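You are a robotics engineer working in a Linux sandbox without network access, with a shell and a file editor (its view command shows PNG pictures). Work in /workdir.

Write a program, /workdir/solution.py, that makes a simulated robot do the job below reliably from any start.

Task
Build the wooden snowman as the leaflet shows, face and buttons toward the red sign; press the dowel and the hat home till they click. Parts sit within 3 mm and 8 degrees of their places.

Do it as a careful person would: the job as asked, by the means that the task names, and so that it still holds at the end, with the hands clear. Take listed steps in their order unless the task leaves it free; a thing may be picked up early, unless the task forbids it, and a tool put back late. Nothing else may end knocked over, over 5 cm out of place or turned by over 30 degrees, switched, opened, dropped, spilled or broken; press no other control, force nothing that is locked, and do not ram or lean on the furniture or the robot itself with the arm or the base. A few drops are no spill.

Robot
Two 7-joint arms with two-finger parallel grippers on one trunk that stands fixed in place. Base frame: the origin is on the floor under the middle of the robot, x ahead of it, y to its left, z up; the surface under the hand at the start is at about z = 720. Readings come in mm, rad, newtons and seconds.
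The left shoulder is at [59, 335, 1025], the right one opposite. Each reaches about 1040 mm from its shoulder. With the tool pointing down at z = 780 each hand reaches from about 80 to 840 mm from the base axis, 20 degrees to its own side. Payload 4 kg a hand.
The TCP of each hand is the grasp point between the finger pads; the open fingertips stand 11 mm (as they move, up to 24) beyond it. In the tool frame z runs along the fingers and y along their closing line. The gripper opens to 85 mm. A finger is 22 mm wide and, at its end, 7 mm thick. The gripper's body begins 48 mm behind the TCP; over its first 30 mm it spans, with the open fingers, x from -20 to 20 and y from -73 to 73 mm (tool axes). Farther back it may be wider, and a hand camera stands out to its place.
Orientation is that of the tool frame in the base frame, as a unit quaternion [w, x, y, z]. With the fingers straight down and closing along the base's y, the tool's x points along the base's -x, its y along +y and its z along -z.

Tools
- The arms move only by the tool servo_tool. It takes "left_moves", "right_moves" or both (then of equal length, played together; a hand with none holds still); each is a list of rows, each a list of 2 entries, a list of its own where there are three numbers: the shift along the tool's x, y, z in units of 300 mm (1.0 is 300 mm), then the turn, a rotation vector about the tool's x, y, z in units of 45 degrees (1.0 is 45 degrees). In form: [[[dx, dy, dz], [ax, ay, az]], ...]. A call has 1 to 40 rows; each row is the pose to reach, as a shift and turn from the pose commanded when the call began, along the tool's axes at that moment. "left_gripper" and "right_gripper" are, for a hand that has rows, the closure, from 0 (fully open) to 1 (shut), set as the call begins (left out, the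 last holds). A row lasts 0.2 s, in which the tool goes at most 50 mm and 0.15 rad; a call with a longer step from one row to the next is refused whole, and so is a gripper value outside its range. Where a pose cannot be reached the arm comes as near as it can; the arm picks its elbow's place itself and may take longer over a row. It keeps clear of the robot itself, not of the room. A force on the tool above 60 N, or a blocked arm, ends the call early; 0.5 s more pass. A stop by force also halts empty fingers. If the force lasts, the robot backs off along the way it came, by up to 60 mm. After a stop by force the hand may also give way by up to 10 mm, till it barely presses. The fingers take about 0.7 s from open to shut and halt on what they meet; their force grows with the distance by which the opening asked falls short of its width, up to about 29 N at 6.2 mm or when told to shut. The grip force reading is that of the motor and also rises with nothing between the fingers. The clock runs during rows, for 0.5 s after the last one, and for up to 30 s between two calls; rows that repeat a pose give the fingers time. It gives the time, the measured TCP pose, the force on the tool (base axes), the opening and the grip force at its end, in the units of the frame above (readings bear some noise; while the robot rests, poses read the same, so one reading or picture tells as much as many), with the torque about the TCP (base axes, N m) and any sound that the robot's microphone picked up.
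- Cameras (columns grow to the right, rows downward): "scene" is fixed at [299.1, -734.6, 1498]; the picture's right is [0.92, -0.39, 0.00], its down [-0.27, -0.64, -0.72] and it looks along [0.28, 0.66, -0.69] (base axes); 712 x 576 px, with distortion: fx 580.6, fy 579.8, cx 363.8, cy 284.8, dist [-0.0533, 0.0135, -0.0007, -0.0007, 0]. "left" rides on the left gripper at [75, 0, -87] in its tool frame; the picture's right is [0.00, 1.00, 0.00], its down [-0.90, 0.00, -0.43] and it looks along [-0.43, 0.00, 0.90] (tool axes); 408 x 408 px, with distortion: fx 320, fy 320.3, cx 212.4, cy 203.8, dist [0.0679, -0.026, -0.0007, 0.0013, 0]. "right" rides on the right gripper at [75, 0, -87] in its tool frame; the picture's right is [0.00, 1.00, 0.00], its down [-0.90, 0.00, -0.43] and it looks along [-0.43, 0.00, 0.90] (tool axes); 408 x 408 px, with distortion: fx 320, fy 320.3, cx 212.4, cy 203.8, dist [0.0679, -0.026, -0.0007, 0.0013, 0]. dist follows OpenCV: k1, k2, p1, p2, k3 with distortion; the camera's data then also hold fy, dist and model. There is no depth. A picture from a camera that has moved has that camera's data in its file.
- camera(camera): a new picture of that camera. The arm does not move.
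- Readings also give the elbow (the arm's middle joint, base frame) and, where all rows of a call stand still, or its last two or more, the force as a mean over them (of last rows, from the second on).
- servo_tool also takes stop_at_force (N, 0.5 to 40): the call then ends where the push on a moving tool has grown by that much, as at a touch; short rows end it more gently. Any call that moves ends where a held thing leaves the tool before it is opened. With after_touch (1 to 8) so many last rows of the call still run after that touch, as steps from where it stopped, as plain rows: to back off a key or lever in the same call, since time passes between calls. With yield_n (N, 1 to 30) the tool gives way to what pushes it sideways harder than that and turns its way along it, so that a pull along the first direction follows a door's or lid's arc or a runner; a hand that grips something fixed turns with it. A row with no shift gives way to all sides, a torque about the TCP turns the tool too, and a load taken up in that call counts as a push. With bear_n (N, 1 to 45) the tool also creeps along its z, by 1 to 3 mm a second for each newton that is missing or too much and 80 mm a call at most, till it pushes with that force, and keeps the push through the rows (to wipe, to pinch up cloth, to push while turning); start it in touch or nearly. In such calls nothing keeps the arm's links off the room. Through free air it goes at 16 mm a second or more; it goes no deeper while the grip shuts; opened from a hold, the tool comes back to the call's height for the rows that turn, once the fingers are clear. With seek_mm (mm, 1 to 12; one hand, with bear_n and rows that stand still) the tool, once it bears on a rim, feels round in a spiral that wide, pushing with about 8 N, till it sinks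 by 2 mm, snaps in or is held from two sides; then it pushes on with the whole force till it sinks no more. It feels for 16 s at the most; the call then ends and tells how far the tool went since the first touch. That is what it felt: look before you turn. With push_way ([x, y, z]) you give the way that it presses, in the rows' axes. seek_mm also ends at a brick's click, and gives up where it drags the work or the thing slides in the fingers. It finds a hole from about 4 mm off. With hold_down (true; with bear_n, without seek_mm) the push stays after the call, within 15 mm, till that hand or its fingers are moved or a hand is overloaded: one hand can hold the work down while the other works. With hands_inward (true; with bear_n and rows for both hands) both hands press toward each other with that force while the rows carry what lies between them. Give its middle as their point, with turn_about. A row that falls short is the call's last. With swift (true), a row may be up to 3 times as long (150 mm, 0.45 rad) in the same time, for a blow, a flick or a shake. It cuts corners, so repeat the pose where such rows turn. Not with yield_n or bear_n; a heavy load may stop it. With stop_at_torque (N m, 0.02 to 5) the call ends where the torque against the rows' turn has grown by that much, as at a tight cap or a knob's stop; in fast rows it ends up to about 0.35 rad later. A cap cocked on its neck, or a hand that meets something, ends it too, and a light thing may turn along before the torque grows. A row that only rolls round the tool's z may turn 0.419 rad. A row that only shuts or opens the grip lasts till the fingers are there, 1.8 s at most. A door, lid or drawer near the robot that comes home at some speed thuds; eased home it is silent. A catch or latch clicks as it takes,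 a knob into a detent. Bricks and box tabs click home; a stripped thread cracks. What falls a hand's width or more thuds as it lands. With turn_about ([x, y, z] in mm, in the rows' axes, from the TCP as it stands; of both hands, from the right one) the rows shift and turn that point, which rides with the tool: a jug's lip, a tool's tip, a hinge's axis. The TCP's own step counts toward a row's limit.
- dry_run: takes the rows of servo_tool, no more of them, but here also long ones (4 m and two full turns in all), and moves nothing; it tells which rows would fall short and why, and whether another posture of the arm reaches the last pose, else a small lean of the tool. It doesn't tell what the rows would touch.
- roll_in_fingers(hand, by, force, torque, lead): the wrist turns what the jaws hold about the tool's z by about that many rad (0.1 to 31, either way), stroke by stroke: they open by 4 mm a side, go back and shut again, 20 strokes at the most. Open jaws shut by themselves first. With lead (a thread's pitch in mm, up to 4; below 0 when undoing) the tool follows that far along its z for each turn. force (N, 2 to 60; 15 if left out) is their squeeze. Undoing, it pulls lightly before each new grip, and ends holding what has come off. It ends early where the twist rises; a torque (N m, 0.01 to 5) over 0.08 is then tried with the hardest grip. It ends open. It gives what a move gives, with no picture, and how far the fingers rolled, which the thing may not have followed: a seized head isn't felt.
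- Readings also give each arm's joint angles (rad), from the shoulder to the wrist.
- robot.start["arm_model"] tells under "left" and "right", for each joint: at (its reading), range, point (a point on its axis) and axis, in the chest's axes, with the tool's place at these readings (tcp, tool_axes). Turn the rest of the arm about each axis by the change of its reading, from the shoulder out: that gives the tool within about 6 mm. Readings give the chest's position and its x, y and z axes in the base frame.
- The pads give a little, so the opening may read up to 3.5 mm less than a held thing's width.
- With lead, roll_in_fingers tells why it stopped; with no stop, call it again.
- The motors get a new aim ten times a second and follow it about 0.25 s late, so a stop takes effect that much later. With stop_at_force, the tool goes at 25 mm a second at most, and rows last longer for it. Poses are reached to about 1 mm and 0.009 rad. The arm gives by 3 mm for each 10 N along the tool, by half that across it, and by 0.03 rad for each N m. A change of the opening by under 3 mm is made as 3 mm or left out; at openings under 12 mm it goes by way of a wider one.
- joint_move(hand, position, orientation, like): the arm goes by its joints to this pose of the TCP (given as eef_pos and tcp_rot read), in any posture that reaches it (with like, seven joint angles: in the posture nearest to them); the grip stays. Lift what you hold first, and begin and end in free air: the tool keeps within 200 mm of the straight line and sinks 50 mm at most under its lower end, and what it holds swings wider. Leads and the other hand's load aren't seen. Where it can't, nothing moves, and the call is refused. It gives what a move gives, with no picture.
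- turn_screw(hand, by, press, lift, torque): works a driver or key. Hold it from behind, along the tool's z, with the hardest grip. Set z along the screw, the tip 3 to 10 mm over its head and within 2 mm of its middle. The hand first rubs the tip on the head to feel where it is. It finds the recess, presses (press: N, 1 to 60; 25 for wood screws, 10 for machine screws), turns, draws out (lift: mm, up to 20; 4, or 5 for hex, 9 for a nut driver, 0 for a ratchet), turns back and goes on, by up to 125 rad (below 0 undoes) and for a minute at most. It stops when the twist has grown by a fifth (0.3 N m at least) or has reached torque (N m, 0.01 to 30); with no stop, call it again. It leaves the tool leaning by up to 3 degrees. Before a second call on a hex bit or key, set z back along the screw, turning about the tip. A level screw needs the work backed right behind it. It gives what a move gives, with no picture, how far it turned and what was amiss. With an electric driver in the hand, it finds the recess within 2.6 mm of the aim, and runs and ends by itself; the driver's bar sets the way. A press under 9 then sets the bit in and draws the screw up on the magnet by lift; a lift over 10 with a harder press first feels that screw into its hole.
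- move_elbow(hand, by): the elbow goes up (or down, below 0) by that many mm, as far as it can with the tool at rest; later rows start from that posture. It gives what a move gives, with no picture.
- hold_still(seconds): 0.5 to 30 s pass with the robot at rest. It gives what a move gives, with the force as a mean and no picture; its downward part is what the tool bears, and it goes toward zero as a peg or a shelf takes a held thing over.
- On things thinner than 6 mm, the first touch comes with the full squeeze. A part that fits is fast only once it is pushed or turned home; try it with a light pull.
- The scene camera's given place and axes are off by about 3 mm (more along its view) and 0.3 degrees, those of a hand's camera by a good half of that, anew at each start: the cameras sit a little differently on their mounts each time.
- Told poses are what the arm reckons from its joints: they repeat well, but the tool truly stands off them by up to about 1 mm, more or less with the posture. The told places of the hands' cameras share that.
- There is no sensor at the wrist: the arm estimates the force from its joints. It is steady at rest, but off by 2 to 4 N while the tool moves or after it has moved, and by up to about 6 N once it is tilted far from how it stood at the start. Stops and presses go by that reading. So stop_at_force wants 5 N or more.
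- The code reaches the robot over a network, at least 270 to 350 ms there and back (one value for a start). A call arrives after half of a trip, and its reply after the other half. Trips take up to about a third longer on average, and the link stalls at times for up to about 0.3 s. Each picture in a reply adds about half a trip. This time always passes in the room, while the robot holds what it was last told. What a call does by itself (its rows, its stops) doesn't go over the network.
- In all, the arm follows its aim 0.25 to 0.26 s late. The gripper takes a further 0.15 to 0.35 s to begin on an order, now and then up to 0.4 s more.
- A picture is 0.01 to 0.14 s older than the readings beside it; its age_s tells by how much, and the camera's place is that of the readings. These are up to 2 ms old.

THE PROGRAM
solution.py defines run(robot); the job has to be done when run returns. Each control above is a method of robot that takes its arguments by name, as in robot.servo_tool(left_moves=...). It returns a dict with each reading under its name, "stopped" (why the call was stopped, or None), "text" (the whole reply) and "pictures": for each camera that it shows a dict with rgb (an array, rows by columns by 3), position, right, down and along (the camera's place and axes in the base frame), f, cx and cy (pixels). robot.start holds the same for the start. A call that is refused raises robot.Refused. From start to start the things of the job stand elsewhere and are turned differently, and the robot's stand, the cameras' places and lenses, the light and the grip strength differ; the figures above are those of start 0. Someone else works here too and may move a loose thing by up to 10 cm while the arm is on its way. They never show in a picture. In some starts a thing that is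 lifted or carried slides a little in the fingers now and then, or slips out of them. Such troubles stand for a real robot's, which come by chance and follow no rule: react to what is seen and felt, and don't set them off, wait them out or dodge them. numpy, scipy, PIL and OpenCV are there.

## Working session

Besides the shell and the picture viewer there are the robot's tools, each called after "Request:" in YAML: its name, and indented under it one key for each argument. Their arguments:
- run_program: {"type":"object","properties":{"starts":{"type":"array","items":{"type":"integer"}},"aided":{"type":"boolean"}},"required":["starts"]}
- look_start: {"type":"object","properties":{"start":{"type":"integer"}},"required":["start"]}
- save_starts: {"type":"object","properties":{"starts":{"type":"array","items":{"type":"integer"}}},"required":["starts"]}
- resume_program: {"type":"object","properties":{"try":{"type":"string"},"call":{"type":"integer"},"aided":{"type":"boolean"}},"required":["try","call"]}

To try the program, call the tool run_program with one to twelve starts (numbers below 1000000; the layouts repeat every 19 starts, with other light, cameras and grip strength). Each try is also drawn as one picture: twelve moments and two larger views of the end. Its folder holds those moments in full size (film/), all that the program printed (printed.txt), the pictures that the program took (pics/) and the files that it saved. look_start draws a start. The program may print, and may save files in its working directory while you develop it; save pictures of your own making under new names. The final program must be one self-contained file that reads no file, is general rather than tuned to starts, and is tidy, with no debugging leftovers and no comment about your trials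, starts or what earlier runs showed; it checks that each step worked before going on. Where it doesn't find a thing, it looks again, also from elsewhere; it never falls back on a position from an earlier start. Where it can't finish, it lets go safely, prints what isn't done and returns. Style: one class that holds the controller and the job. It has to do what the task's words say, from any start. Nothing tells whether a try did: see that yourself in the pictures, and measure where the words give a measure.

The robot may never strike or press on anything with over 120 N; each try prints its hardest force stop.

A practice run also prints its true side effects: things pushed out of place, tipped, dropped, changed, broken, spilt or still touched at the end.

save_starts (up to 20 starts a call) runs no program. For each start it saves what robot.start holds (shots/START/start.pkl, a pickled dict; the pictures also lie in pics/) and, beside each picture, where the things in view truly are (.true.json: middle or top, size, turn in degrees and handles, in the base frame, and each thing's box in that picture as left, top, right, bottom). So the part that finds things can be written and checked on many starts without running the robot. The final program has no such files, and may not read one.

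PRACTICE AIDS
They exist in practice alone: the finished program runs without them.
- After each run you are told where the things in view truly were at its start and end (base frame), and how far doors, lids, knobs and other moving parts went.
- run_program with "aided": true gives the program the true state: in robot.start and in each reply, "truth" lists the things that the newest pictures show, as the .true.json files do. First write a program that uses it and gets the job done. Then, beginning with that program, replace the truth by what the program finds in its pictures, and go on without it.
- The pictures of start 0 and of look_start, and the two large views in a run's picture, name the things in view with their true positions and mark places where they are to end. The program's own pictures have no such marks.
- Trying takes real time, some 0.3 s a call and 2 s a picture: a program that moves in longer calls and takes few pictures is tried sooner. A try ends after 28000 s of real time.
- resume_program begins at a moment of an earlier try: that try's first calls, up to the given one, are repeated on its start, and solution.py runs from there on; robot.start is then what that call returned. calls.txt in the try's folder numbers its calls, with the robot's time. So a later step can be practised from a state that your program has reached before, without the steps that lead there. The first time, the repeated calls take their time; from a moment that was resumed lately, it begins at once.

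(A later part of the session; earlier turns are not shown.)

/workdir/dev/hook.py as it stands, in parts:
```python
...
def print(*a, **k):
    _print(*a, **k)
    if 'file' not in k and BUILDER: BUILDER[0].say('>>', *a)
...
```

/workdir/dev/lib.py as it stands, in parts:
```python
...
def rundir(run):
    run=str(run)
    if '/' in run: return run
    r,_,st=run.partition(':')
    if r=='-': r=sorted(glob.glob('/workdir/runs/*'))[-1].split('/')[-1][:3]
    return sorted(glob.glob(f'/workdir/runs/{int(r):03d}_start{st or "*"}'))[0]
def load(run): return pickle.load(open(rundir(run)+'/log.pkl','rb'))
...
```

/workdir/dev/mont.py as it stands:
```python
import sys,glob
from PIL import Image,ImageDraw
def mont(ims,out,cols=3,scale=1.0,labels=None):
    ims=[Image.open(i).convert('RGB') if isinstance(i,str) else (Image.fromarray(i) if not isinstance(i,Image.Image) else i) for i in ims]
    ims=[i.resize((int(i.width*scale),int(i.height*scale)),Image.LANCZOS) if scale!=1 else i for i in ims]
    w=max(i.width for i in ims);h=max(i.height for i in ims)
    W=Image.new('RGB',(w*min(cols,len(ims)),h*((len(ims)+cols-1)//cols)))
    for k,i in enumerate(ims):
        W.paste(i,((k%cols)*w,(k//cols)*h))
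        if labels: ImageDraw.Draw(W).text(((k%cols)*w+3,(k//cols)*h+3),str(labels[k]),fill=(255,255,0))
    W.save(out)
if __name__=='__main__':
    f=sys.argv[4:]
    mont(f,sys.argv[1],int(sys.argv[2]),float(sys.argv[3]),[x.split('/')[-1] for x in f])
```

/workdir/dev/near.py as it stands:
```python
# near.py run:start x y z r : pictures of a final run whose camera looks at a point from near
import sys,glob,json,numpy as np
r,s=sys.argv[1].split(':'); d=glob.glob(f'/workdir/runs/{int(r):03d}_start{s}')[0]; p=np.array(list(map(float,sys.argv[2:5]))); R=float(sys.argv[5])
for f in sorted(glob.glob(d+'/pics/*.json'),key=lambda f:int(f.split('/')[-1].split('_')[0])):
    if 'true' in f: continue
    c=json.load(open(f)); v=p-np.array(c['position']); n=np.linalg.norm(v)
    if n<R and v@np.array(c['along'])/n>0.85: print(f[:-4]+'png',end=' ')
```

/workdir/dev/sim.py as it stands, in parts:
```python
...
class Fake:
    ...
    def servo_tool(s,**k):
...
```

```bash
cd /workdir; cat solution.py; ls runs/073_start262/film; ls runs/073_start262/pics | grep png | wc -l; tail -3 runs/073_start262/calls.txt
```

```text
def run(robot):
    s = robot.start
    print({k: v for k, v in s.items() if k.endswith(('eef_pos', 'rot', 'ft_force', 'width'))})
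    seen = {}
    for cam in ('scene', 'left', 'right'):
        for t in robot.camera(camera=cam).get('truth', []):
            seen[t['name']] = t
    for n, t in seen.items():
        if any(w in n for w in ('nose', 'head', 'brim', 'buttoned', 'stand')):
            print(n, t['centre'], t['yaw'], t['tilt'])
00_0s.png
01_64s.png
02_120s.png
03_217s.png
04_346s.png
05_556s.png
06_902s.png
07_1112s.png
08_1371s.png
09_1690s.png
10_2080s.png
11_2504s.png
216
1266 2497.9 s servo_tool
1267 2499.8 s servo_tool
1268 2503.8 s servo_tool
```

View /workdir/runs/073_start262/film.png

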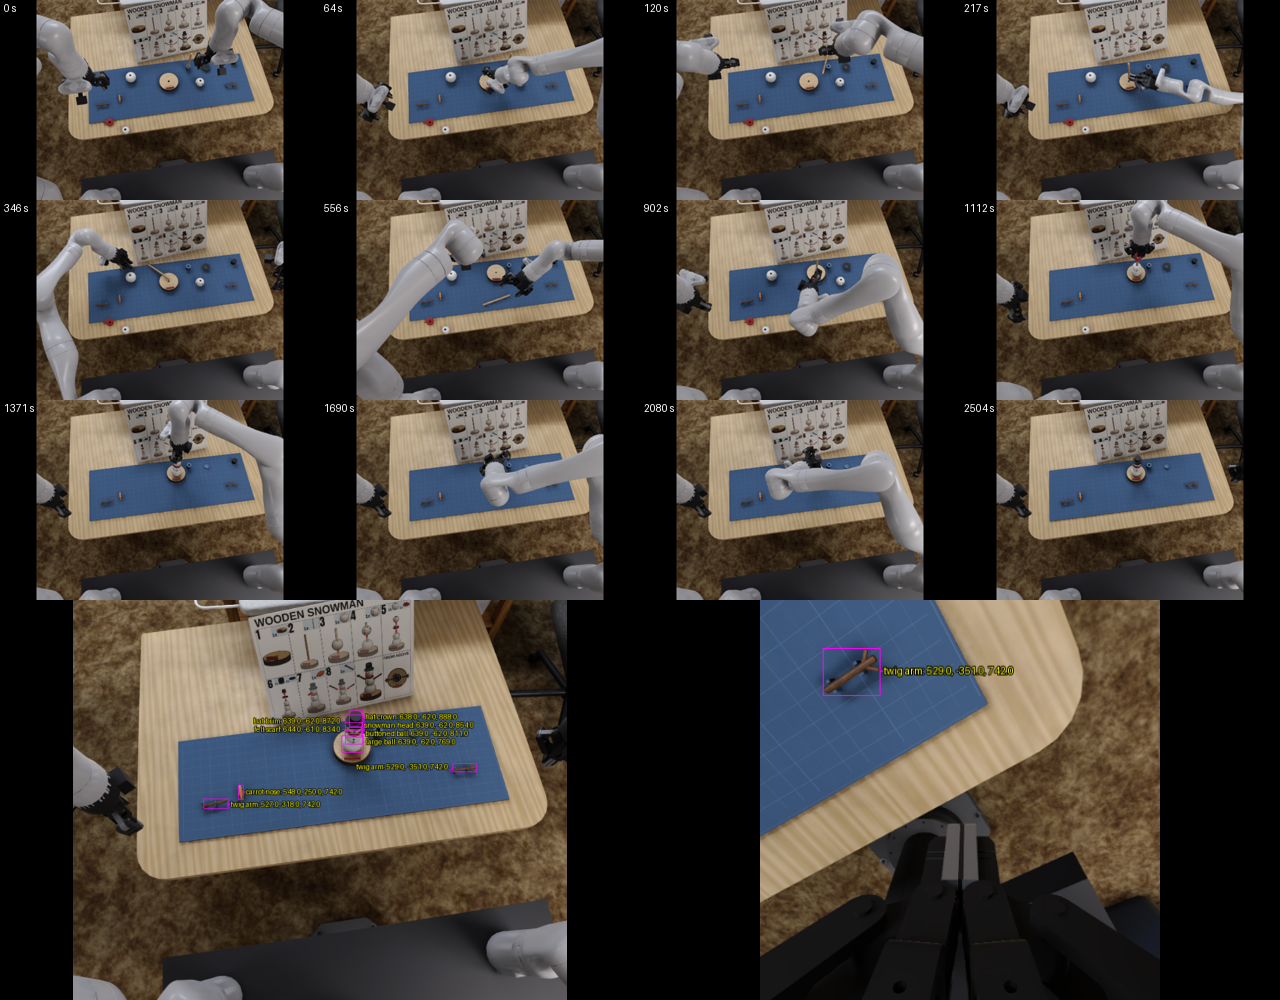

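```bash
cd /workdir; awk '{t=$2; k=substr($4,1,1); if($4=="camera")k="C"; if($4=="joint_move")k="J"; if(k=="C") printf "\n%d(%ds)C ", $1, t; else printf "%s%.1f ", k=="s"?"":k, t-p; p=t}' runs/073_start262/calls.txt | awk -F'[(]' '$1>700 && $1<1010' | cut -c1-230
```

```text
703(1524s)C 2.8 
705(1527s)C 5.9 
707(1533s)C 2.4 3.3 1.2 1.3 1.2 1.3 1.2 1.3 1.2 1.3 1.3 1.3 1.2 1.3 1.3 1.3 1.3 1.2 1.3 1.3 1.2 1.3 2.1 1.8 2.4 5.9 
734(1577s)C 2.8 
736(1580s)C 5.8 
738(1586s)C 2.4 4.9 1.3 1.2 1.3 1.3 1.3 1.2 1.3 1.2 1.3 1.3 1.3 1.3 1.3 1.2 1.3 1.2 1.3 1.2 1.3 1.2 1.3 2.1 1.9 2.3 6.0 
766(1632s)C 2.8 
768(1635s)C 5.9 
770(1642s)C 2.6 4.9 1.5 1.2 1.3 1.3 1.2 1.2 1.3 1.3 1.2 1.2 1.3 1.3 1.2 1.3 1.3 1.3 1.2 1.3 1.3 1.2 2.1 1.8 2.4 6.0 
797(1687s)C 2.7 
799(1690s)C 5.8 
801(1696s)C 2.6 3.4 1.2 1.3 1.2 1.3 1.2 1.3 1.3 1.2 1.3 1.3 1.3 1.2 1.3 1.2 1.3 1.2 1.3 1.2 1.3 1.3 1.2 1.3 1.4 2.0 1.9 2.3 5.9 
831(1744s)C 2.7 
833(1747s)C 5.8 
835(1753s)C 2.6 5.0 1.2 1.3 1.2 1.3 1.2 1.3 1.3 1.2 1.3 1.2 1.3 1.2 1.3 1.3 1.3 1.2 1.3 1.3 1.3 1.3 2.0 1.9 2.3 6.0 
862(1799s)C 2.9 
864(1802s)C 5.8 
866(1808s)C 2.5 3.3 1.3 1.3 1.2 1.2 1.3 1.2 1.3 1.2 1.3 1.3 1.2 1.3 1.3 1.3 1.3 1.2 1.3 1.3 1.2 2.1 1.8 2.4 5.9 
892(1850s)C 2.7 
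894(1853s)C 5.9 
896(1860s)C 2.4 4.9 1.2 1.3 1.3 1.2 1.3 1.3 1.2 1.3 1.3 1.2 1.3 1.3 1.2 1.3 1.3 1.2 1.3 1.4 1.2 1.3 1.3 2.0 1.9 2.2 5.9 
924(1906s)C 2.7 
926(1909s)C 5.8 
928(1915s)C 3.3 4.9 1.3 1.3 1.3 1.2 1.3 1.3 1.3 1.2 1.3 1.2 1.3 1.2 1.3 1.3 1.2 1.3 1.2 1.4 1.3 1.2 1.3 2.1 1.8 2.2 5.9 
956(1962s)C 2.9 
958(1966s)C 5.9 
960(1972s)C 2.4 3.2 1.2 1.3 1.3 1.3 1.3 1.2 1.4 1.2 1.3 1.3 1.3 1.3 1.2 1.2 1.4 1.3 1.3 1.3 1.3 1.2 2.1 1.8 2.3 6.0 
987(2016s)C 2.7 
989(2019s)C 5.9 
991(2025s)C 2.5 4.9 1.3 1.3 1.2 1.3 1.3 1.2 1.3 1.2 1.3 1.3 1.2 1.3 1.3 1.3 1.2 1.3 1.3 1.3 1.3 1.2 2.1 1.9 2.3 6.0 
```

```bash
cd /workdir; cat > dev/tl.sh <<'E'
#!/bin/bash
# tl.sh RUNDIR lo hi : timeline of a final run with picture numbers
python - "$@" <<'P'
import sys,glob,os
d=sorted(glob.glob('/workdir/runs/'+sys.argv[1]))[0]; lo,hi=int(sys.argv[2]),int(sys.argv[3])
pics=sorted((os.path.basename(f)[:-4] for f in glob.glob(d+'/pics/*.png') if not os.path.basename(f).startswith('000')),key=lambda s:int(s.split('_')[0]))
p=0;k=0;out=''
for l in open(d+'/calls.txt'):
    w=l.split(); n=int(w[0]); t=float(w[1])
    if w[3]=='camera':
        if lo<=n<=hi: out+=f'\n{n}({t:.0f}s)[{pics[k] if k<len(pics) else "?"}] '
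        k+=1
    elif lo<=n<=hi: out+=('J' if w[3]=='joint_move' else '')+f'{t-p:.1f} '
    p=t
print(out)
P
E
chmod +x dev/tl.sh; dev/tl.sh 073_start262 20 705 | cut -c1-170
```

```text
4.5 3.0 
22(56s)[028_right] 2.0 
24(59s)[031_right] 4.9 
26(64s)[034_right] 3.2 
28(68s)[036_right] 2.3 
30(70s)[039_right] 3.6 
32(74s)[041_right] 3.2 5.1 2.3 
36(85s)[047_right] 2.0 1.3 1.2 1.7 2.1 2.6 2.3 5.2 
45(104s)[059_right] 1.9 
47(106s)[061_right] 4.7 
49(111s)[064_right] 4.5 
51(116s)[066_left] 3.9 
53(120s)[069_right] 2.5 
55(123s)[071_right] 2.6 
57(126s)[073_left] 11.8 
59(138s)[076_right] 8.4 
61(147s)[079_right] 4.8 2.0 5.2 2.0 
66(161s)[085_left] 4.6 4.7 
69(171s)[089_right] 4.8 
71(176s)[091_right] 6.1 
73(183s)[094_right] 3.0 5.2 2.1 
77(193s)[099_right] 2.2 1.2 1.3 1.7 1.6 4.6 
84(206s)[107_right] 3.0 1.3 1.3 1.2 1.3 1.2 1.3 1.2 1.3 1.3 1.2 1.3 1.2 1.7 1.9 2.3 4.2 
102(235s)[127_right] 3.3 
104(238s)[129_right] 3.4 
106(242s)[131_right] 3.3 
108(246s)[134_right] 2.3 4.3 
111(253s)[137_left] 6.3 1.7 
114(261s)[141_right] 3.0 
116(264s)[143_right] 2.5 
118(267s)[145_left] 11.4 
120(279s)[148_left] 8.1 
122(287s)[150_left] 5.6 
124(293s)[152_left] 2.9 
126(296s)[155_right] 1.8 J7.9 1.5 
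130(308s)[159_right] 3.7 
132(312s)[162_left] 15.9 
134(328s)[164_left] 6.0 
136(335s)[167_left] 4.1 2.3 2.4 
140(344s)[171_left] 2.1 1.2 1.3 1.3 1.4 1.8 3.9 
148(357s)[180_right] 2.5 1.6 
151(362s)[183_left] 2.1 
153(364s)[185_right] 5.3 
155(370s)[188_right] 3.3 J6.4 1.3 
159(381s)[192_left] 5.4 2.5 
162(389s)[196_right] 2.6 
164(392s)[198_right] 2.6 
166(395s)[200_left] 12.3 
168(408s)[202_left] 8.1 
170(416s)[205_left] 3.1 2.2 4.9 
174(427s)[209_left] 2.2 1.3 1.3 1.2 1.7 1.6 4.6 
182(441s)[218_left] 3.4 1.2 1.3 1.2 1.3 1.3 1.4 1.3 1.9 
192(456s)[228_left] 3.5 1.8 1.4 2.6 5.8 2.8 2.8 J8.5 1.6 4.9 
203(492s)[241_right] 2.4 2.9 
206(498s)[244_left] 6.1 
208(504s)[246_right] 3.1 
210(508s)[248_right] 2.6 
212(511s)[250_left] 4.0 
214(515s)[252_right] 5.2 
216(520s)[255_right] 5.8 
218(526s)[257_right] 2.6 
220(530s)[259_left] 6.0 1.5 
223(537s)[262_right] 2.7 
225(540s)[264_right] 2.6 
227(543s)[266_left] 12.6 
229(556s)[269_right] 3.1 
231(560s)[271_right] 3.9 2.3 3.3 
235(570s)[275_right] 2.3 1.3 1.2 1.8 1.7 3.4 2.4 2.2 
244(586s)[285_right] 1.8 
246(588s)[287_right] 5.5 
248(594s)[289_right] 3.2 
250(598s)[291_left] 3.9 
252(602s)[293_right] 2.7 
254(605s)[295_right] 2.6 
256(608s)[297_left] 13.9 
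258(622s)[300_right] 3.4 
260(626s)[302_right] 8.8 2.3 4.9 1.8 1.3 1.2 1.3 1.3 1.3 1.3 1.3 1.9 4.3 3.3 
275(663s)[318_right] 2.3 
277(666s)[320_right] 3.7 
279(670s)[322_right] 4.8 1.9 5.9 
283(683s)[326_left] 2.1 1.2 1.3 1.7 2.0 1.9 4.1 5.5 
292(703s)[336_right] 4.4 
294(708s)[338_right] 3.7 
296(712s)[340_right] 4.8 2.8 1.9 1.2 1.3 1.2 1.3 1.2 1.3 1.3 1.2 1.3 1.2 1.9 1.7 2.3 4.6 
314(745s)[359_right] 2.3 
316(747s)[361_right] 4.3 
318(752s)[363_right] 5.5 3.7 
321(762s)[366_left] 5.8 
323(768s)[369_right] 4.2 3.2 
326(775s)[372_right] 3.1 
328(779s)[374_right] 5.7 5.4 3.5 
332(794s)[378_left] 2.0 1.3 1.3 1.8 1.7 5.0 
339(807s)[385_left] 1.8 1.2 1.3 1.2 1.3 1.3 1.3 1.2 1.3 1.3 1.2 1.3 1.3 2.2 2.0 1.2 1.3 1.2 1.4 1.3 1.4 1.8 1.9 4.7 5.1 
365(850s)[412_right] 4.4 
367(855s)[415_right] 5.0 
369(860s)[417_right] 2.7 3.7 1.3 1.3 1.3 1.2 1.3 1.2 1.4 1.3 1.3 1.3 1.3 1.2 1.3 1.2 1.3 1.3 1.9 1.9 2.3 4.9 
392(898s)[440_right] 3.3 
394(902s)[443_right] 5.0 
396(908s)[445_right] 2.5 3.5 
399(914s)[448_left] 8.2 
401(922s)[450_left] 6.8 1.6 4.0 
405(935s)[454_right] 2.1 1.2 1.3 2.4 1.6 3.2 
412(947s)[461_right] 2.7 1.2 1.3 1.2 1.3 1.2 1.3 1.3 1.3 1.2 1.3 1.2 5.1 1.2 1.2 1.7 2.0 1.7 1.7 
432(979s)[482_right] 4.0 
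434(983s)[484_right] 7.0 3.6 
437(994s)[487_right] 3.0 
439(998s)[489_right] 6.0 3.0 
442(1007s)[493_right] 3.0 7.6 
445(1018s)[496_right] 2.0 1.3 1.3 2.3 1.8 3.4 
452(1030s)[503_right] 2.5 1.3 1.2 1.3 1.3 1.2 1.3 1.2 1.3 1.2 1.3 1.3 3.6 1.3 1.2 1.7 1.8 1.8 4.5 
472(1063s)[524_right] 4.0 
474(1067s)[526_right] 3.2 
476(1071s)[528_right] 5.1 3.3 
479(1080s)[531_left] 2.8 
481(1083s)[533_left] 4.1 1.9 4.7 
485(1094s)[537_right] 2.0 1.3 1.3 1.8 1.3 1.7 4.7 
493(1108s)[545_right] 2.5 1.3 1.3 1.2 1.3 1.2 1.3 1.3 1.3 1.2 
504(1123s)[557_right] 1.7 1.2 2.2 1.3 1.3 1.6 1.9 1.7 4.1 
514(1140s)[567_right] 2.7 
516(1143s)[569_right] 3.7 
518(1147s)[571_right] 6.5 
520(1154s)[573_right] 4.9 
522(1159s)[575_right] 3.7 J7.3 2.8 
526(1173s)[580_right] 3.7 
528(1178s)[582_right] 4.0 
530(1182s)[584_left] 5.2 
532(1188s)[586_left] 5.7 2.3 
535(1196s)[589_left] 9.2 1.9 2.5 
539(1210s)[593_left] 2.1 1.2 1.3 1.9 1.9 3.5 J10.8 3.2 
548(1236s)[603_left] 1.5 1.2 1.3 1.3 1.2 1.9 1.9 4.6 
557(1251s)[612_right] 2.1 2.9 
560(1257s)[615_left] 2.8 
562(1260s)[617_left] 4.7 1.9 4.5 
566(1271s)[621_left] 2.1 1.3 1.2 1.7 1.6 3.7 J11.0 2.2 
575(1296s)[630_left] 2.3 1.2 1.3 1.2 1.2 1.3 1.2 1.2 1.4 1.3 1.2 2.1 1.3 1.2 1.7 1.8 5.2 4.9 
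594(1330s)[650_right] 2.7 
596(1333s)[652_right] 4.5 
598(1338s)[654_right] 4.3 
600(1342s)[656_right] 2.6 
602(1345s)[658_right] 3.6 5.1 
605(1354s)[661_right] 2.2 1.3 1.2 2.4 1.6 4.0 
612(1367s)[668_right] 2.2 1.3 1.3 1.2 1.3 1.2 1.2 1.3 1.3 1.2 1.3 1.2 1.3 1.3 1.7 1.8 1.8 5.5 
631(1397s)[688_right] 2.7 
633(1400s)[690_right] 6.2 
635(1407s)[692_right] 4.3 
637(1412s)[694_right] 4.2 
639(1416s)[696_right] 4.1 4.5 
642(1425s)[699_right] 2.1 1.3 1.2 1.9 1.7 4.3 
649(1438s)[706_right] 2.0 1.3 1.2 1.4 1.2 1.3 1.3 1.2 1.3 1.2 1.3 1.2 1.3 1.2 1.3 1.2 1.5 1.9 1.8 2.0 2.0 
671(1468s)[729_right] 2.7 
673(1471s)[731_right] 5.8 
675(1477s)[733_right] 2.6 4.9 1.4 1.2 1.3 1.2 1.3 1.2 1.3 1.3 1.3 1.2 1.2 1.3 1.2 1.3 1.2 1.3 1.2 1.3 1.3 1.3 1.2 2.1 1.8 2.3 6.0 
703(1524s)[762_right] 2.8 
705(1527s)[764_right] 
```

```bash
cd /workdir; cat > solution.py <<'E'
import re
import numpy as np
from scipy.spatial.transform import Rotation
def run(robot):
    s = robot.start
    R = Rotation.from_quat(np.roll(s['right_tcp_rot'], -1)).as_matrix()
    d = R.T @ np.array([0, 0, -1.0])
    for t in robot.camera(camera='scene').get('truth', []) + robot.camera(camera='right').get('truth', []):
        if any(w in t['name'] for w in ('dowel', 'crown', 'stand', 'brim')): print({k: t[k] for k in ('name', 'centre', 'yaw', 'tilt')})
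    for i in range(22):
        r = robot.servo_tool(right_moves=[[(d * 1.5 / 300).tolist(), [0, 0, 0]]] * 2)
        print(i, np.round(r['right_eef_pos'], 1), np.round(r['right_ft_force'], 1), re.findall('heard:.*', r['text']), r['stopped'])
        if r['right_ft_force'][2] > 30: break
    for t in robot.camera(camera='scene').get('truth', []):
        if any(w in t['name'] for w in ('dowel', 'crown', 'stand', 'brim')): print({k: t[k] for k in ('name', 'centre', 'yaw', 'tilt')})
E
```

```text
(no output)
```

Request:
resume_program:
  try: "073_start262"
  call: 654
  aided: true

```text
start 262: the program ran to its end; ended at 1475 s after 25 calls; force stops 0; side effects: snow crown is still touched; picture: runs/075_start262/film.png
truly, at the start (base frame, mm): large ball middle [647.0, 185.0, 749.0], turned -19.0 degrees; buttoned ball middle [566.0, -180.0, 745.0], turned -157.0 degrees; felt scarf middle [420.0, 322.0, 728.0], turned -43.0 degrees; snowman head middle [365.0, 238.0, 736.0], turned 7.0 degrees; hat brim middle [655.0, -235.0, 737.0], turned -90.0 degrees; carrot nose middle [535.0, 255.0, 742.0], turned 180.0 degrees; twig arm middle [515.0, 347.0, 742.0], turned 90.0 degrees; twig arm middle [525.0, -347.0, 742.0], turned -90.0 degrees; long dowel middle [665.0, -135.0, 804.0], turned 180.0 degrees; hat crown middle [664.0, -398.0, 739.0], turned -166.0 degrees; log stand middle [595.0, -15.0, 743.0], turned -90.0 degrees; snowman project board middle [575.0, -15.0, 738.0], turned -90.0 degrees; snowman leaflet middle [862.0, -54.0, 853.0], turned -84.0 degrees
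truly, at the end (base frame, mm): large ball middle [639.0, -63.0, 769.0], turned -60.0 degrees; buttoned ball middle [639.0, -62.0, 811.0], turned -98.0 degrees; felt scarf middle [644.0, -60.0, 834.0], turned -100.0 degrees; snowman head middle [639.0, -62.0, 854.0], turned -99.0 degrees; hat brim middle [638.0, -62.0, 872.0], turned 171.0 degrees; carrot nose middle [548.0, 250.0, 742.0], turned -177.0 degrees; twig arm middle [527.0, 318.0, 742.0], turned 98.0 degrees; twig arm middle [529.0, -351.0, 742.0], turned -91.0 degrees; hat crown middle [639.0, -61.0, 888.0], turned -88.0 degrees; log stand middle [639.0, -63.0, 743.0], turned -98.0 degrees; snowman project board middle [583.0, -20.0, 738.0], turned -91.0 degrees; snowman leaflet middle [862.0, -54.0, 853.0], turned -84.0 degrees
{'name': 'hat brim', 'centre': [638.0, -63.0, 872.0], 'yaw': 171.0, 'tilt': 0}
{'name': 'long dowel', 'centre': [639.0, -63.0, 810.0], 'yaw': 171.0, 'tilt': 180}
{'name': 'hat crown', 'centre': [637.0, -62.0, 904.0], 'yaw': -88.0, 'tilt': 1}
{'name': 'log stand', 'centre': [639.0, -63.0, 743.0], 'yaw': -98.0, 'tilt': 0}
{'name': 'hat brim', 'centre': [638.0, -63.0, 872.0], 'yaw': 171.0, 'tilt': 0}
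{'name': 'hat crown', 'centre': [637.0, -62.0, 904.0], 'yaw': -88.0, 'tilt': 1}
{'name': 'log stand', 'centre': [639.0, -63.0, 743.0], 'yaw': -98.0, 'tilt': 0}
0 [637.8 -61.7 913.2] [-0.1 -1.9  0.4] [] None
1 [637.7 -61.8 912.6] [ 0.4 -1.6  1.3] [] None
2 [638.  -63.  911.7] [ 0.2 -1.1  0.9] [] None
3 [637.9 -61.9 909. ] [0.5 0.  1. ] [] None
4 [638.4 -61.9 907.4] [0.3 0.5 1.2] [] None
5 [638.2 -62.1 906.5] [ 0.5 -0.4 -0.2] [] None
6 [638.3 -62.1 904.2] [-0.1 -0.7  0.3] [] None
7 [638.3 -62.1 903.3] [ 0.4 -1.2  0. ] [] None
8 [638.2 -62.1 902.3] [ 0.2 -0.5  0.6] [] None
9 [637.8 -61.9 900.5] [ 0.6 -0.1  0.6] [] None
10 [638.  -61.7 900.2] [ 0.2 -0.7  3. ] [] None
11 [638.3 -61.7 900.2] [-0.1 -0.8  5. ] [] None
12 [638.2 -61.5 900.2] [ 0.4 -1.2  6.4] [] None
13 [638.7 -61.7 900.3] [-0.1 -0.7  8.8] [] None
14 [638.9 -61.4 900.3] [ 0.4 -1.1 10.4] [] None
15 [638.9 -61.4 900.2] [ 0.1 -0.7 12.6] [] None
16 [639.1 -61.4 900.2] [ 0.1 -1.  14. ] [] None
17 [639.1 -61.3 899.9] [ 0.2 -0.7 16.2] [] None
18 [638.9 -61.2 899.8] [ 0.6 -0.7 17.3] [] None
19 [638.8 -61.  899.8] [ 0.4 -0.9 18.6] [] None
20 [638.8 -60.8 899.8] [ 0.3 -1.1 21.4] [] None
21 [638.7 -60.9 899.8] [ 0.3 -0.3 22.5] [] None
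{'name': 'hat brim', 'centre': [638.0, -62.0, 872.0], 'yaw': 171.0, 'tilt': 0}
{'name': 'hat crown', 'centre': [639.0, -61.0, 888.0], 'yaw': -88.0, 'tilt': 1}
{'name': 'log stand', 'centre': [639.0, -63.0, 743.0], 'yaw': -98.0, 'tilt': 0}
```

```bash
cd /workdir; cat > solution.py <<'E'
import re
import numpy as np
from scipy.spatial.transform import Rotation
def run(robot):
    s = robot.start
    print(s['right_eef_pos'], s['right_tcp_rot'], s['right_ft_force'])
    R = Rotation.from_quat(np.roll(s['right_tcp_rot'], -1)).as_matrix()
    d = R.T @ np.array([0, 0, -1.0])
    for i in range(16):
        r = robot.servo_tool(right_moves=[[(d * 2 / 300).tolist(), [0, 0, 0]]] * 2)
        print(i, np.round(r['right_eef_pos'], 1), np.round(r['right_ft_force'], 1), re.findall('heard:.*', r['text']), r['stopped'])
        if r['right_ft_force'][2] > 55 or r['stopped']: break
E
cat > dev/t_flip.py <<'E'
exec(open('/workdir/dev/lib.py').read())
for d in sorted(glob.glob('/workdir/runs/0[3-6]*/log.pkl')):
    try: L=pickle.load(open(d,'rb'))
    except Exception: continue
    tl_=[t['tilt'] for e in L if isinstance(e,dict) for t in e.get('truth') or [] if t['name']=='long dowel']
    if tl_ and max(tl_)>60: print(d.split('/')[-2], max(tl_), tl_[-1], open(d[:-7]+'printed.txt').read().strip().split('\n')[-1][:80])
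E
timeout 500 python dev/t_flip.py; grep -l "dowel slipped" runs/*/printed.txt | tr '\n' ' '
```

```text
052_start206 180 180 dowel: the dowel slipped out of the fingers
runs/046_start49/printed.txt runs/051_start202/printed.txt runs/052_start206/printed.txt runs/073_start262/printed.txt 
```

Request:
resume_program:
  try: "073_start262"
  call: 697
  aided: true

```text
start 262: the program ran to its end; ended at 1517 s after 5 calls; force stops 0; side effects: snow crown is still touched; picture: runs/076_start262/film.png
truly, at the start (base frame, mm): large ball middle [647.0, 185.0, 749.0], turned -19.0 degrees; buttoned ball middle [566.0, -180.0, 745.0], turned -157.0 degrees; felt scarf middle [420.0, 322.0, 728.0], turned -43.0 degrees; snowman head middle [365.0, 238.0, 736.0], turned 7.0 degrees; hat brim middle [655.0, -235.0, 737.0], turned -90.0 degrees; carrot nose middle [535.0, 255.0, 742.0], turned 180.0 degrees; twig arm middle [515.0, 347.0, 742.0], turned 90.0 degrees; twig arm middle [525.0, -347.0, 742.0], turned -90.0 degrees; long dowel middle [665.0, -135.0, 804.0], turned 180.0 degrees; hat crown middle [664.0, -398.0, 739.0], turned -166.0 degrees; log stand middle [595.0, -15.0, 743.0], turned -90.0 degrees; snowman project board middle [575.0, -15.0, 738.0], turned -90.0 degrees; snowman leaflet middle [862.0, -54.0, 853.0], turned -84.0 degrees
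truly, at the end (base frame, mm): large ball middle [638.0, -63.0, 769.0], turned -60.0 degrees; buttoned ball middle [639.0, -62.0, 811.0], turned -98.0 degrees; felt scarf middle [644.0, -61.0, 834.0], turned -100.0 degrees; snowman head middle [639.0, -62.0, 854.0], turned -100.0 degrees; hat brim middle [638.0, -63.0, 872.0], turned 169.0 degrees; carrot nose middle [548.0, 250.0, 742.0], turned -177.0 degrees; twig arm middle [527.0, 317.0, 742.0], turned 98.0 degrees; twig arm middle [529.0, -351.0, 742.0], turned -91.0 degrees; hat crown middle [639.0, -62.0, 888.0], turned -88.0 degrees; log stand middle [639.0, -63.0, 743.0], turned -98.0 degrees; snowman project board middle [583.0, -20.0, 738.0], turned -91.0 degrees; snowman leaflet middle [862.0, -54.0, 853.0], turned -84.0 degrees
[639.5, -62.4, 924.5] [0.001, 0.966, 0.26, -0.001] [0.9, 0.0, 43.6]
0 [639.8 -62.1 924.5] [ 0.9  0.1 44.8] [] None
1 [640.  -62.1 924.4] [ 0.9  0.2 48.9] [] None
2 [639.6 -62.  924.3] [ 0.7  0.4 50.3] [] None
3 [640.3 -62.3 924.4] [ 0.5  0.1 53.6] [] None
4 [641.4 -62.5 924.7] [0.8 0.3 3.2] [] stopped in row 2 (right hand): the arm was blocked; the commanded pose is now the measured one
```

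```bash
cd /workdir; for r in 046_start49 051_start202 052_start206; do echo == $r; ls runs/$r; grep -v "^  " runs/$r/printed.txt | cut -c1-150 | head -30; done; grep -n -i -E "heard|snap" runs/052_start206/printed.txt | head; python - <<'E'
exec(open('/workdir/dev/lib.py').read())
for r in ('52:206','46:49'):
    print(r)
    try:
        for k,name,kw,aim,fn,rr in pickle.load(open(rundir(r)+'/calls.pkl','rb')):
            if 'heard' in rr.get('text',''): print(k,fn,re.findall('heard:.*',rr['text']))
        L=load(r); last=None
        for e in L:
            for t in e['truth']:
                if t['name']=='long dowel' and round(t['tilt']/45)!=last: last=round(t['tilt']/45); print(e['n'],t['centre'],t['tilt'])
    except Exception as ex: print(ex)
E
```

```text
== 046_start49
calls.pkl
calls.txt
film
film.png
log.pkl
pics
printed.txt
solution.py
states.pkl
trace.txt
dowel: the dowel slipped out of the fingers
scarf: no hand can get at the scarf
scarf: no hand can get at the scarf
scarf: no hand can get at the scarf
scarf: no hand can get at the scarf
scarf: no hand can get at the scarf
scarf: no hand can get at the scarf
scarf: no hand can get at the scarf
Not done: scarf, head, brim, crown, nose, left twig, right twig
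== 051_start202
calls.txt
film
film.png
pics
printed.txt
solution.py
dowel: the dowel slipped out of the fingers
scarf: cannot see how the scarf sits in the fingers
The snowman is built.
== 052_start206
calls.pkl
calls.txt
film
film.png
log.pkl
pics
printed.txt
solution.py
states.pkl
trace.txt
dowel: the dowel slipped out of the fingers
52:206
3 [665.0, -235.0, 804.0] 0
45 [554.0, -187.0, 731.0] 90
73 [602.0, -214.0, 849.0] 180
46:49
3 [665.0, -185.0, 804.0] 0
```

```bash
cd /workdir; tail -25 runs/052_start206/trace.txt | cut -c1-170; tail -2 runs/052_start206/calls.txt; cat dev/hook.py | head -70; grep -n "def run" -A25 runs/052_start206/solution.py | tail -40
```

```text
[175 383s] inspect buttoned ball r 2 [440. -86. 745.] az 176.6 tilt 0.6 share 0.95 lead 1.6 err [ 0. -0.  0.] yaw 0.6 truetilt 0
[175 383s] PLAN buttoned ball left cost 16 pick az 12 tilt 30 camaz 12 put az 15 tilt 30 camaz 15 [ 594. -114.  811.] yaw -180 grip [ 0.  0. 10.]
[179 396s] take buttoned ball l 1 [440.5 -86.8 745. ] az 176.5 tilt 0.0 share 0.97 lead 0.0 err [ 0.5 -0.8 -0. ] yaw 0.5 truetilt 0
[186 408s] see_load buttoned ball l 1 [546.7 -53.7 917.4] az 180.0 tilt 1.2 share 0.97 lead 0.0 err [ 0.7 -0.7  0.4] yaw -0.0 truetilt 0
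[186 408s] see_host stand l 1 [ 595.3 -115.2  736. ] az -180.0 tilt 0.0 share 1.00 lead 0.0 err [ 1.3 -1.2  0. ] yaw 0.0 truetilt 0
[186 408s] see_host dowel l 1 [ 593.  -115.2  810. ] az 0.3 tilt 0.4 share 1.00 lead 0.0 err [-0.  -1.2  0. ] yaw -34.7 truetilt 179
[195 421s]   pushed buttoned ball short -0.9 clicks 1
[202 432s]   pushed buttoned ball short -95.6 clicks 1
[209 448s] inspect buttoned ball r 1 [ 593.6 -114.9  811.7] az 179.6 tilt 0.3 share 0.90 lead 0.3 err [-0.4  0.1  0.7] yaw 0.6 truetilt 0
[211 451s] inspect buttoned ball r 2 [ 594.4 -114.8  811.1] az 179.4 tilt 0.8 share 0.91 lead 2.2 err [0.4 0.2 0.1] yaw 0.4 truetilt 0
[211 451s] === DONE buttoned ball
[211 451s] === STEP scarf
[215 462s] inspect scarf l 1 [426.4 221.9 727.4] az 11.6 tilt 17.6 share 0.97 lead inf err [ 4.4  2.9 -1.6] yaw 0.6 truetilt 17
[217 466s] inspect scarf l 2 [426.9 221.9 728.6] az 11.6 tilt 18.3 share 0.93 lead inf err [ 4.9  2.9 -0.4] yaw 0.6 truetilt 17
[217 466s] PLAN scarf right cost 46 pick az 1 tilt 23 camaz 17 put az -175 tilt 5 camaz -175 [ 595. -115.  834.] yaw -180 grip [-5.   0.  20.1]
[221 478s] take scarf r 1 [425.7 221.8 730.2] az 11.6 tilt 18.3 share 0.92 lead 0.0 err [3.7 2.8 1.2] yaw 0.6 truetilt 17
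[229 495s] see_load scarf r 1 [ 617.2 -150.5  902.5] az -179.8 tilt 1.8 share 0.84 lead 0.0 err [-4.8 -2.5  0.5] yaw -0.8 truetilt 1
[229 495s] see_host stand r 1 [ 594.1 -114.8  736. ] az -179.9 tilt 0.0 share 1.00 lead 0.0 err [ 0.1 -0.8 -0. ] yaw 0.1 truetilt 0
[229 495s] see_host dowel r 1 [ 594.5 -115.1  810. ] az 0.1 tilt 0.7 share 1.00 lead 0.0 err [ 0.5 -1.1  0. ] yaw -34.9 truetilt 180
[239 508s] see_load scarf r 1 [ 594.1 -114.9  885.7] az -179.6 tilt 1.5 share 0.86 lead 0.0 err [-4.9 -2.9  0.7] yaw -0.6 truetilt 2
[239 508s]   pushed scarf short -0.3 clicks 1
[244 516s]   pushed scarf short -57.3 clicks 1
[251 531s] inspect scarf r 1 [ 594.  -116.   832.3] az -179.9 tilt 2.3 share 0.89 lead inf err [-5.  -3.  -1.7] yaw -0.9 truetilt 0
[253 535s] inspect scarf r 2 [ 594.  -115.2  834.1] az -179.1 tilt 0.7 share 0.91 lead inf err [-5.  -2.2  0.1] yaw -0.1 truetilt 0
[253 535s] === DONE scarf
252 534.8 s servo_tool
253 535.2 s camera


# ================= DEV HOOK =================
import pickle, time, traceback, sys
np.set_printoptions(suppress=True, linewidth=200, precision=2)
class Spy:
    def __init__(s, robot):
        s._r = robot; s.start = robot.start; s.Refused = robot.Refused; s.n = 0; s.truth = robot.start.get('truth'); s.pic = None; s.calls = []
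    def __getattr__(s, name):
        f = getattr(s._r, name)
        def g(**k):
            s.n += 1
            try: r = f(**k)
            except s.Refused as e:
                print('   REFUSED', name, str(e)[:200]); raise
            if 'truth' in r and name == 'camera': s.truth = r['truth']
            if name == 'camera': s.pic = r['pictures'][k['camera']]
            else:
                extra = [l for l in r['text'].split('\n') if 'short' in l or not l.startswith(('left', 'right', 'chest', 'clock', 'stopped', 'truth'))]
                if extra or r['stopped']: BUILDER[0].say('   CALL', name, r['stopped'], [e[:200] for e in extra])
            s.calls.append((s.n, name, {a: (len(b) if a.endswith('moves') else b) for a, b in k.items()}, BUILDER[0].aim.copy(), sys._getframe(3).f_code.co_name, {a: b for a, b in r.items() if a not in ('pictures', 'text', 'truth')}))
            return r
        return g
TRUE={'large ball':'large ball','buttoned ball':'buttoned ball','scarf':'felt scarf','head':'snowman head','brim':'hat brim','nose':'carrot nose','dowel':'long dowel','crown':'hat crown','stand':'log stand','left twig':'twig arm','right twig':'twig arm'}
class Dev(SnowmanBuilder):
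    def __init__(s, robot):
        s.log = []; s.tag = ''; s.out = open('trace.txt', 'w'); s.states = {}
        super().__init__(robot)
    def say(s, *a):
        print(f"[{s.robot.n} {s.readings['clock']:.0f}s]", *a, file=s.out, flush=True)
    def picture(s, hand):
        v = super().picture(hand)
        f = sys._getframe(1); tag = s.tag or (f.f_back if f.f_code.co_name == 'look' else f).f_code.co_name
        s.log.append(dict(tag=tag, n=s.robot.n, hand=hand, pic=s.robot.pic, tool=v.tool, mount=s.mount[hand], opening=s.opening(hand), gains=s.gains[hand], truth=s.robot.truth, where=dict(s.where), built=list(s.built), held={h: l and dict(vars(l)) for h, l in s.held.items()}, joints=s.joints(hand), fits=[]))
        v.log = s.log[-1]
        return v
    def true(s, name):
        return [t for t in (s.robot.truth or []) if name in t['name']]
    def trace(s, name, frame, share, lead, views, model=None):
        views[-1].log['fits'].append((name, frame, share, vars(model) if model else None))
        T = sorted(s.true(TRUE[name]), key=lambda t: norm(np.array(t['centre']) - place(frame)))
        tr = ''
        if T:
            t = T[0]; c = np.array(t['centre'], float) - (Z * 7 if name == 'stand' else 0)
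            yaw = bearing(frame[:3, 2]) if name in PLUGGED else bearing(frame[:3, 0]) + 90
            tr = f"err {(place(frame) - c).round(1)} yaw {wrapped(yaw - t['yaw']):.1f} truetilt {t['tilt']}"
        s.say(sys._getframe(1).f_code.co_name, name, views[-1].hand[0], len(views), place(frame).round(1), f"az {bearing(frame[:3, 0]):.1f} tilt {math.degrees(math.acos(np.clip(frame[2, 2], -1, 1))):.1f} share {share:.2f} lead {lead:.1f}", tr)
    def trace_push(s, name, short):
        s.say('  pushed', name, f'short {short:.1f} clicks {len(s.home)}')
    def trace_plan(s, name, p):
        d = lambda T: f"az {bearing(T[:3, 2]):.0f} tilt {math.degrees(math.acos(np.clip(-T[2, 2], -1, 1))):.0f} camaz {bearing(T[:3, 0]):.0f}"
        s.say('PLAN', name, p.hand, f'cost {p.cost:.0f}', 'pick', d(s.where[name] @ inverse(p.grip)), 'put', d(p.target @ inverse(p.grip)), place(p.target).round(), f'yaw {bearing(p.target[:3, 0]):.0f}', 'grip', place(p.grip).round(1))
    def do_step(s, name):
        s.states[name + "'" * sum(k.rstrip("'") == name for k in s.states)] = (s.robot.n, pickle.dumps({k: v for k, v in vars(s).items() if k not in ('robot', 'log', 'out', 'states', 'tag')}))
        s.say('=== STEP', name)
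        ok = super().do_step(name)
        s.say('=== DONE' if ok else '=== FAILED', name)
        s.dump()
        return ok
    @contextlib.contextmanager
    def attempt(s, what):
        with super().attempt(what):
            try: yield
            except RuntimeError: raise
            except LookupError as e:
                if type(e) is not LookupError: s.say('>> BUG', traceback.format_exc())
                else: s.say('   at', [f.name for f in traceback.extract_tb(e.__traceback__)][1:])
                raise
            except Exception:
                s.say('>> BUG', traceback.format_exc()); raise
2043:def run(robot):
2044-    b = make(robot)
2045-    try:
2046-        b.prepare()
2047-        for name in STEPS[:4]:
2048-            b.do_step(name)
2049-    finally:
2050-        b.dump()
```

```bash
cd /workdir; ls runs | grep -E "^06[345]" | tr '\n' ' '; python - <<'E'
exec(open('/workdir/dev/lib.py').read())
import os
for r in ('47:57','47:56'):
    try: S=pickle.load(open(rundir(r)+'/states.pkl','rb'))
    except Exception as e: print(e); continue
    lo,hi=S['crown'][0],S['nose'][0]
    print(r,lo,hi)
    for k,name,kw,aim,fn,rr in pickle.load(open(rundir(r)+'/calls.pkl','rb')):
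        if lo<k<hi and fn=='push' and name=='servo_tool':
            print(k,fn,[ (h,round(rr[h+'_eef_pos'][2],1),round(rr[h+'_ft_force'][2],1)) for h in HANDS if h+'_moves' in kw])
E
grep -E "pushed crown" runs/047_start5[67]/trace.txt | cut -c1-120; python dev/near.py 73:262 520 -100 731 150 2>/dev/null | head -20
```

```text
063_start245 064_start232 064_start239 065_start239 47:57 300 363
309 push [('right', 755.3, 0.8)]
310 push [('right', 750.9, 0.2)]
316 push [('right', 923.6, -0.1)]
317 push [('right', 921.4, 0.8)]
318 push [('right', 918.8, 1.4)]
319 push [('right', 916.5, 2.0)]
320 push [('right', 914.1, 0.7)]
321 push [('right', 912.8, 3.5)]
322 push [('right', 912.7, 7.1)]
323 push [('right', 912.7, 9.6)]
324 push [('right', 912.5, 1.2)]
329 push [('right', 923.9, 1.6)]
330 push [('right', 921.8, 0.7)]
331 push [('right', 919.0, -0.3)]
332 push [('right', 916.9, 0.9)]
333 push [('right', 914.1, 0.3)]
334 push [('right', 912.4, 1.4)]
335 push [('right', 912.5, 5.0)]
336 push [('right', 912.5, 9.3)]
337 push [('right', 912.5, 0.7)]
342 push [('right', 923.4, -0.3)]
343 push [('right', 921.8, 0.4)]
344 push [('right', 918.9, -0.7)]
345 push [('right', 916.4, 0.4)]
346 push [('right', 914.4, 0.6)]
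347 push [('right', 911.3, -0.9)]
348 push [('right', 909.2, 0.4)]
349 push [('right', 907.3, 1.0)]
350 push [('right', 904.9, 1.1)]
351 push [('right', 902.2, 0.6)]
352 push [('right', 901.7, 3.4)]
353 push [('right', 900.4, 6.8)]
354 push [('right', 900.4, 1.8)]
47:56 303 503
313 push [('right', 755.3, 1.2)]
314 push [('right', 750.1, 0.5)]
320 push [('right', 925.8, 0.8)]
321 push [('right', 923.5, 0.6)]
322 push [('right', 920.5, 0.9)]
323 push [('right', 920.5, 3.5)]
324 push [('right', 920.6, 7.1)]
325 push [('right', 920.2, 9.0)]
326 push [('right', 920.7, 0.0)]
331 push [('right', 922.6, 0.7)]
332 push [('right', 920.4, 0.6)]
333 push [('right', 918.2, 0.4)]
334 push [('right', 916.7, 3.8)]
335 push [('right', 916.7, 6.9)]
336 push [('right', 916.8, 8.8)]
337 push [('right', 917.0, 1.4)]
342 push [('right', 923.0, 2.0)]
343 push [('right', 919.6, 2.8)]
344 push [('right', 917.5, 2.1)]
345 push [('right', 917.6, 6.2)]
346 push [('right', 917.4, 10.8)]
347 push [('right', 917.1, 13.0)]
348 push [('right', 917.1, 3.9)]
353 push [('right', 922.7, 0.3)]
354 push [('right', 920.0, -0.1)]
355 push [('right', 917.6, 0.7)]
356 push [('right', 917.6, 3.2)]
357 push [('right', 917.7, 6.0)]
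358 push [('right', 917.7, 8.6)]
359 push [('right', 917.7, 0.7)]
364 push [('right', 922.8, 0.6)]
365 push [('right', 920.4, 1.4)]
366 push [('right', 918.1, 0.2)]
367 push [('right', 917.1, 3.3)]
368 push [('right', 917.3, 5.9)]
369 push [('right', 917.2, 9.7)]
370 push [('right', 917.2, 2.4)]
375 push [('right', 923.2, 1.4)]
376 push [('right', 921.1, 1.3)]
377 push [('right', 918.5, 1.7)]
378 push [('right', 916.1, 1.3)]
379 push [('right', 913.7, 3.6)]
380 push [('right', 913.6, 6.8)]
381 push [('right', 913.6, 9.4)]
382 push [('right', 913.6, 12.6)]
383 push [('right', 913.6, 2.2)]
388 push [('right', 923.3, 0.7)]
389 push [('right', 921.0, 0.8)]
390 push [('right', 918.5, 1.0)]
391 push [('right', 917.2, 2.7)]
392 push [('right', 917.2, 7.7)]
393 push [('right', 917.3, 9.0)]
394 push [('right', 917.4, 1.0)]
399 push [('right', 923.7, 0.6)]
400 push [('right', 921.3, -0.8)]
401 push [('right', 918.7, -0.7)]
402 push [('right', 917.2, 2.0)]
403 push [('right', 917.2, 5.5)]
404 push [('right', 917.2, 7.9)]
405 push [('right', 917.2, -0.1)]
409 push [('right', 770.2, 1.3)]
410 push [('right', 764.1, 0.5)]
411 push [('right', 760.4, 6.0)]
412 push [('right', 760.4, 2.6)]
429 push [('right', 932.9, 0.4)]
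430 push [('right', 929.2, 0.1)]
431 push [('right', 925.1, -0.4)]
432 push [('right', 923.7, 0.1)]
433 push [('right', 922.1, -0.3)]
469 push [('right', 754.8, 0.5)]
470 push [('right', 750.6, 1.0)]
476 push [('right', 919.7, 1.3)]
477 push [('right', 917.7, 0.4)]
478 push [('right', 914.6, 0.9)]
479 push [('right', 911.8, 1.6)]
480 push [('right', 910.0, 1.4)]
481 push [('right', 908.2, 2.5)]
482 push [('right', 904.7, 1.8)]
483 push [('right', 903.2, 2.0)]
484 push [('right', 900.0, 2.0)]
485 push [('right', 898.8, 2.7)]
486 push [('right', 898.4, 6.1)]
487 push [('right', 898.3, 9.0)]
488 push [('right', 898.3, 11.7)]
489 push [('right', 898.1, 15.9)]
490 push [('right', 897.3, 17.0)]
491 push [('right', 898.4, 3.6)]
runs/047_start56/trace.txt:[326 610s]   pushed crown short 11.6 clicks 1
runs/047_start56/trace.txt:[337 623s]   pushed crown short 10.6 clicks 1
runs/047_start56/trace.txt:[348 636s]   pushed crown short 10.8 clicks 1
runs/047_start56/trace.txt:[359 649s]   pushed crown short 11.4 clicks 1
runs/047_start56/trace.txt:[370 662s]   pushed crown short 10.7 clicks 1
runs/047_start56/trace.txt:[383 678s]   pushed crown short 6.7 clicks 1
runs/047_start56/trace.txt:[394 691s]   pushed crown short 10.3 clicks 1
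runs/047_start56/trace.txt:[405 704s]   pushed crown short 10.0 clicks 1
runs/047_start56/trace.txt:[433 758s]   pushed crown short -0.3 clicks 1
runs/047_start56/trace.txt:[483 864s]   pushed crown short -0.3 clicks 1
runs/047_start56/trace.txt:[491 874s]   pushed crown short -11.1 clicks 2
runs/047_start56/trace.txt:[563 1020s]   pushed crown short 0.9 clicks 3
runs/047_start56/trace.txt:[641 1183s]   pushed crown short 0.5 clicks 3
runs/047_start56/trace.txt:[702 1290s]   pushed crown short 0.9 clicks 3
runs/047_start57/trace.txt:[324 653s]   pushed crown short 5.5 clicks 1
runs/047_start57/trace.txt:[337 669s]   pushed crown short 5.2 clicks 1
runs/047_start57/trace.txt:[349 683s]   pushed crown short -0.2 clicks 1
runs/047_start57/trace.txt:[354 689s]   pushed crown short -13.1 clicks 2
runs/047_start57/trace.txt:[426 837s]   pushed crown short 1.1 clicks 2
runs/047_start57/trace.txt:[493 982s]   pushed crown short 1.5 clicks 2
runs/047_start57/trace.txt:[550 1085s]   pushed crown short 1.2 clicks 2
```

```bash
cd /workdir; cat dev/state.py dev/x6.py; sed -n 70,120p dev/hook.py
```

```text
# state.py run step -> writes dev/_state.py, prints call number
exec(open('/workdir/dev/lib.py').read())
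import base64
n,blob=pickle.load(open(rundir(sys.argv[1])+'/states.pkl','rb'))[sys.argv[2]]
open('/workdir/dev/_state.py','w').write(f"STATE = {base64.b64encode(blob)!r}\n"); print(rundir(sys.argv[1]),'call',n)
TRIES = 6
def run(robot):
    b = make(robot, STATE)
    try:
        print(list(itertools.dropwhile(b.do_step, [n for n in STEPS if n not in b.built])) or b.review((*FACING, 'crown', *PLUGGED)))
    finally:
        b.dump()
                s.say('>> BUG', traceback.format_exc()); raise
    def dump(s):
        s.states['end'] = (s.robot.n, pickle.dumps({k: v for k, v in vars(s).items() if k not in ('robot', 'log', 'out', 'states', 'tag')}))
        pickle.dump(s.log, open('log.pkl', 'wb')); pickle.dump(s.robot.calls, open('calls.pkl', 'wb')); pickle.dump(s.states, open('states.pkl', 'wb'))
_print = print
def print(*a, **k):
    _print(*a, **k)
    if 'file' not in k and BUILDER: BUILDER[0].say('>>', *a)
BUILDER = []
def make(robot, state=None):
    if state is None: b = Dev(Spy(robot))
    else:
        import base64
        b = Dev.__new__(Dev); b.robot = Spy(robot); b.log = []; b.tag = ''; b.out = open('trace.txt', 'w'); b.states = {}
        vars(b).update(pickle.loads(base64.b64decode(state)))
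        b.built = set(b.built); vars(b).setdefault('home', vars(b).get('snapped')); vars(b).setdefault('tried', []); vars(b).setdefault('prodded', set()); vars(b).__setitem__('handled', b.handled if isinstance(vars(b).get('handled'), list) else ['x']); [vars(p).setdefault('wide_from', -p.half) for p, _ in b.rests.values()]
    BUILDER[:] = [b]
    return b
```

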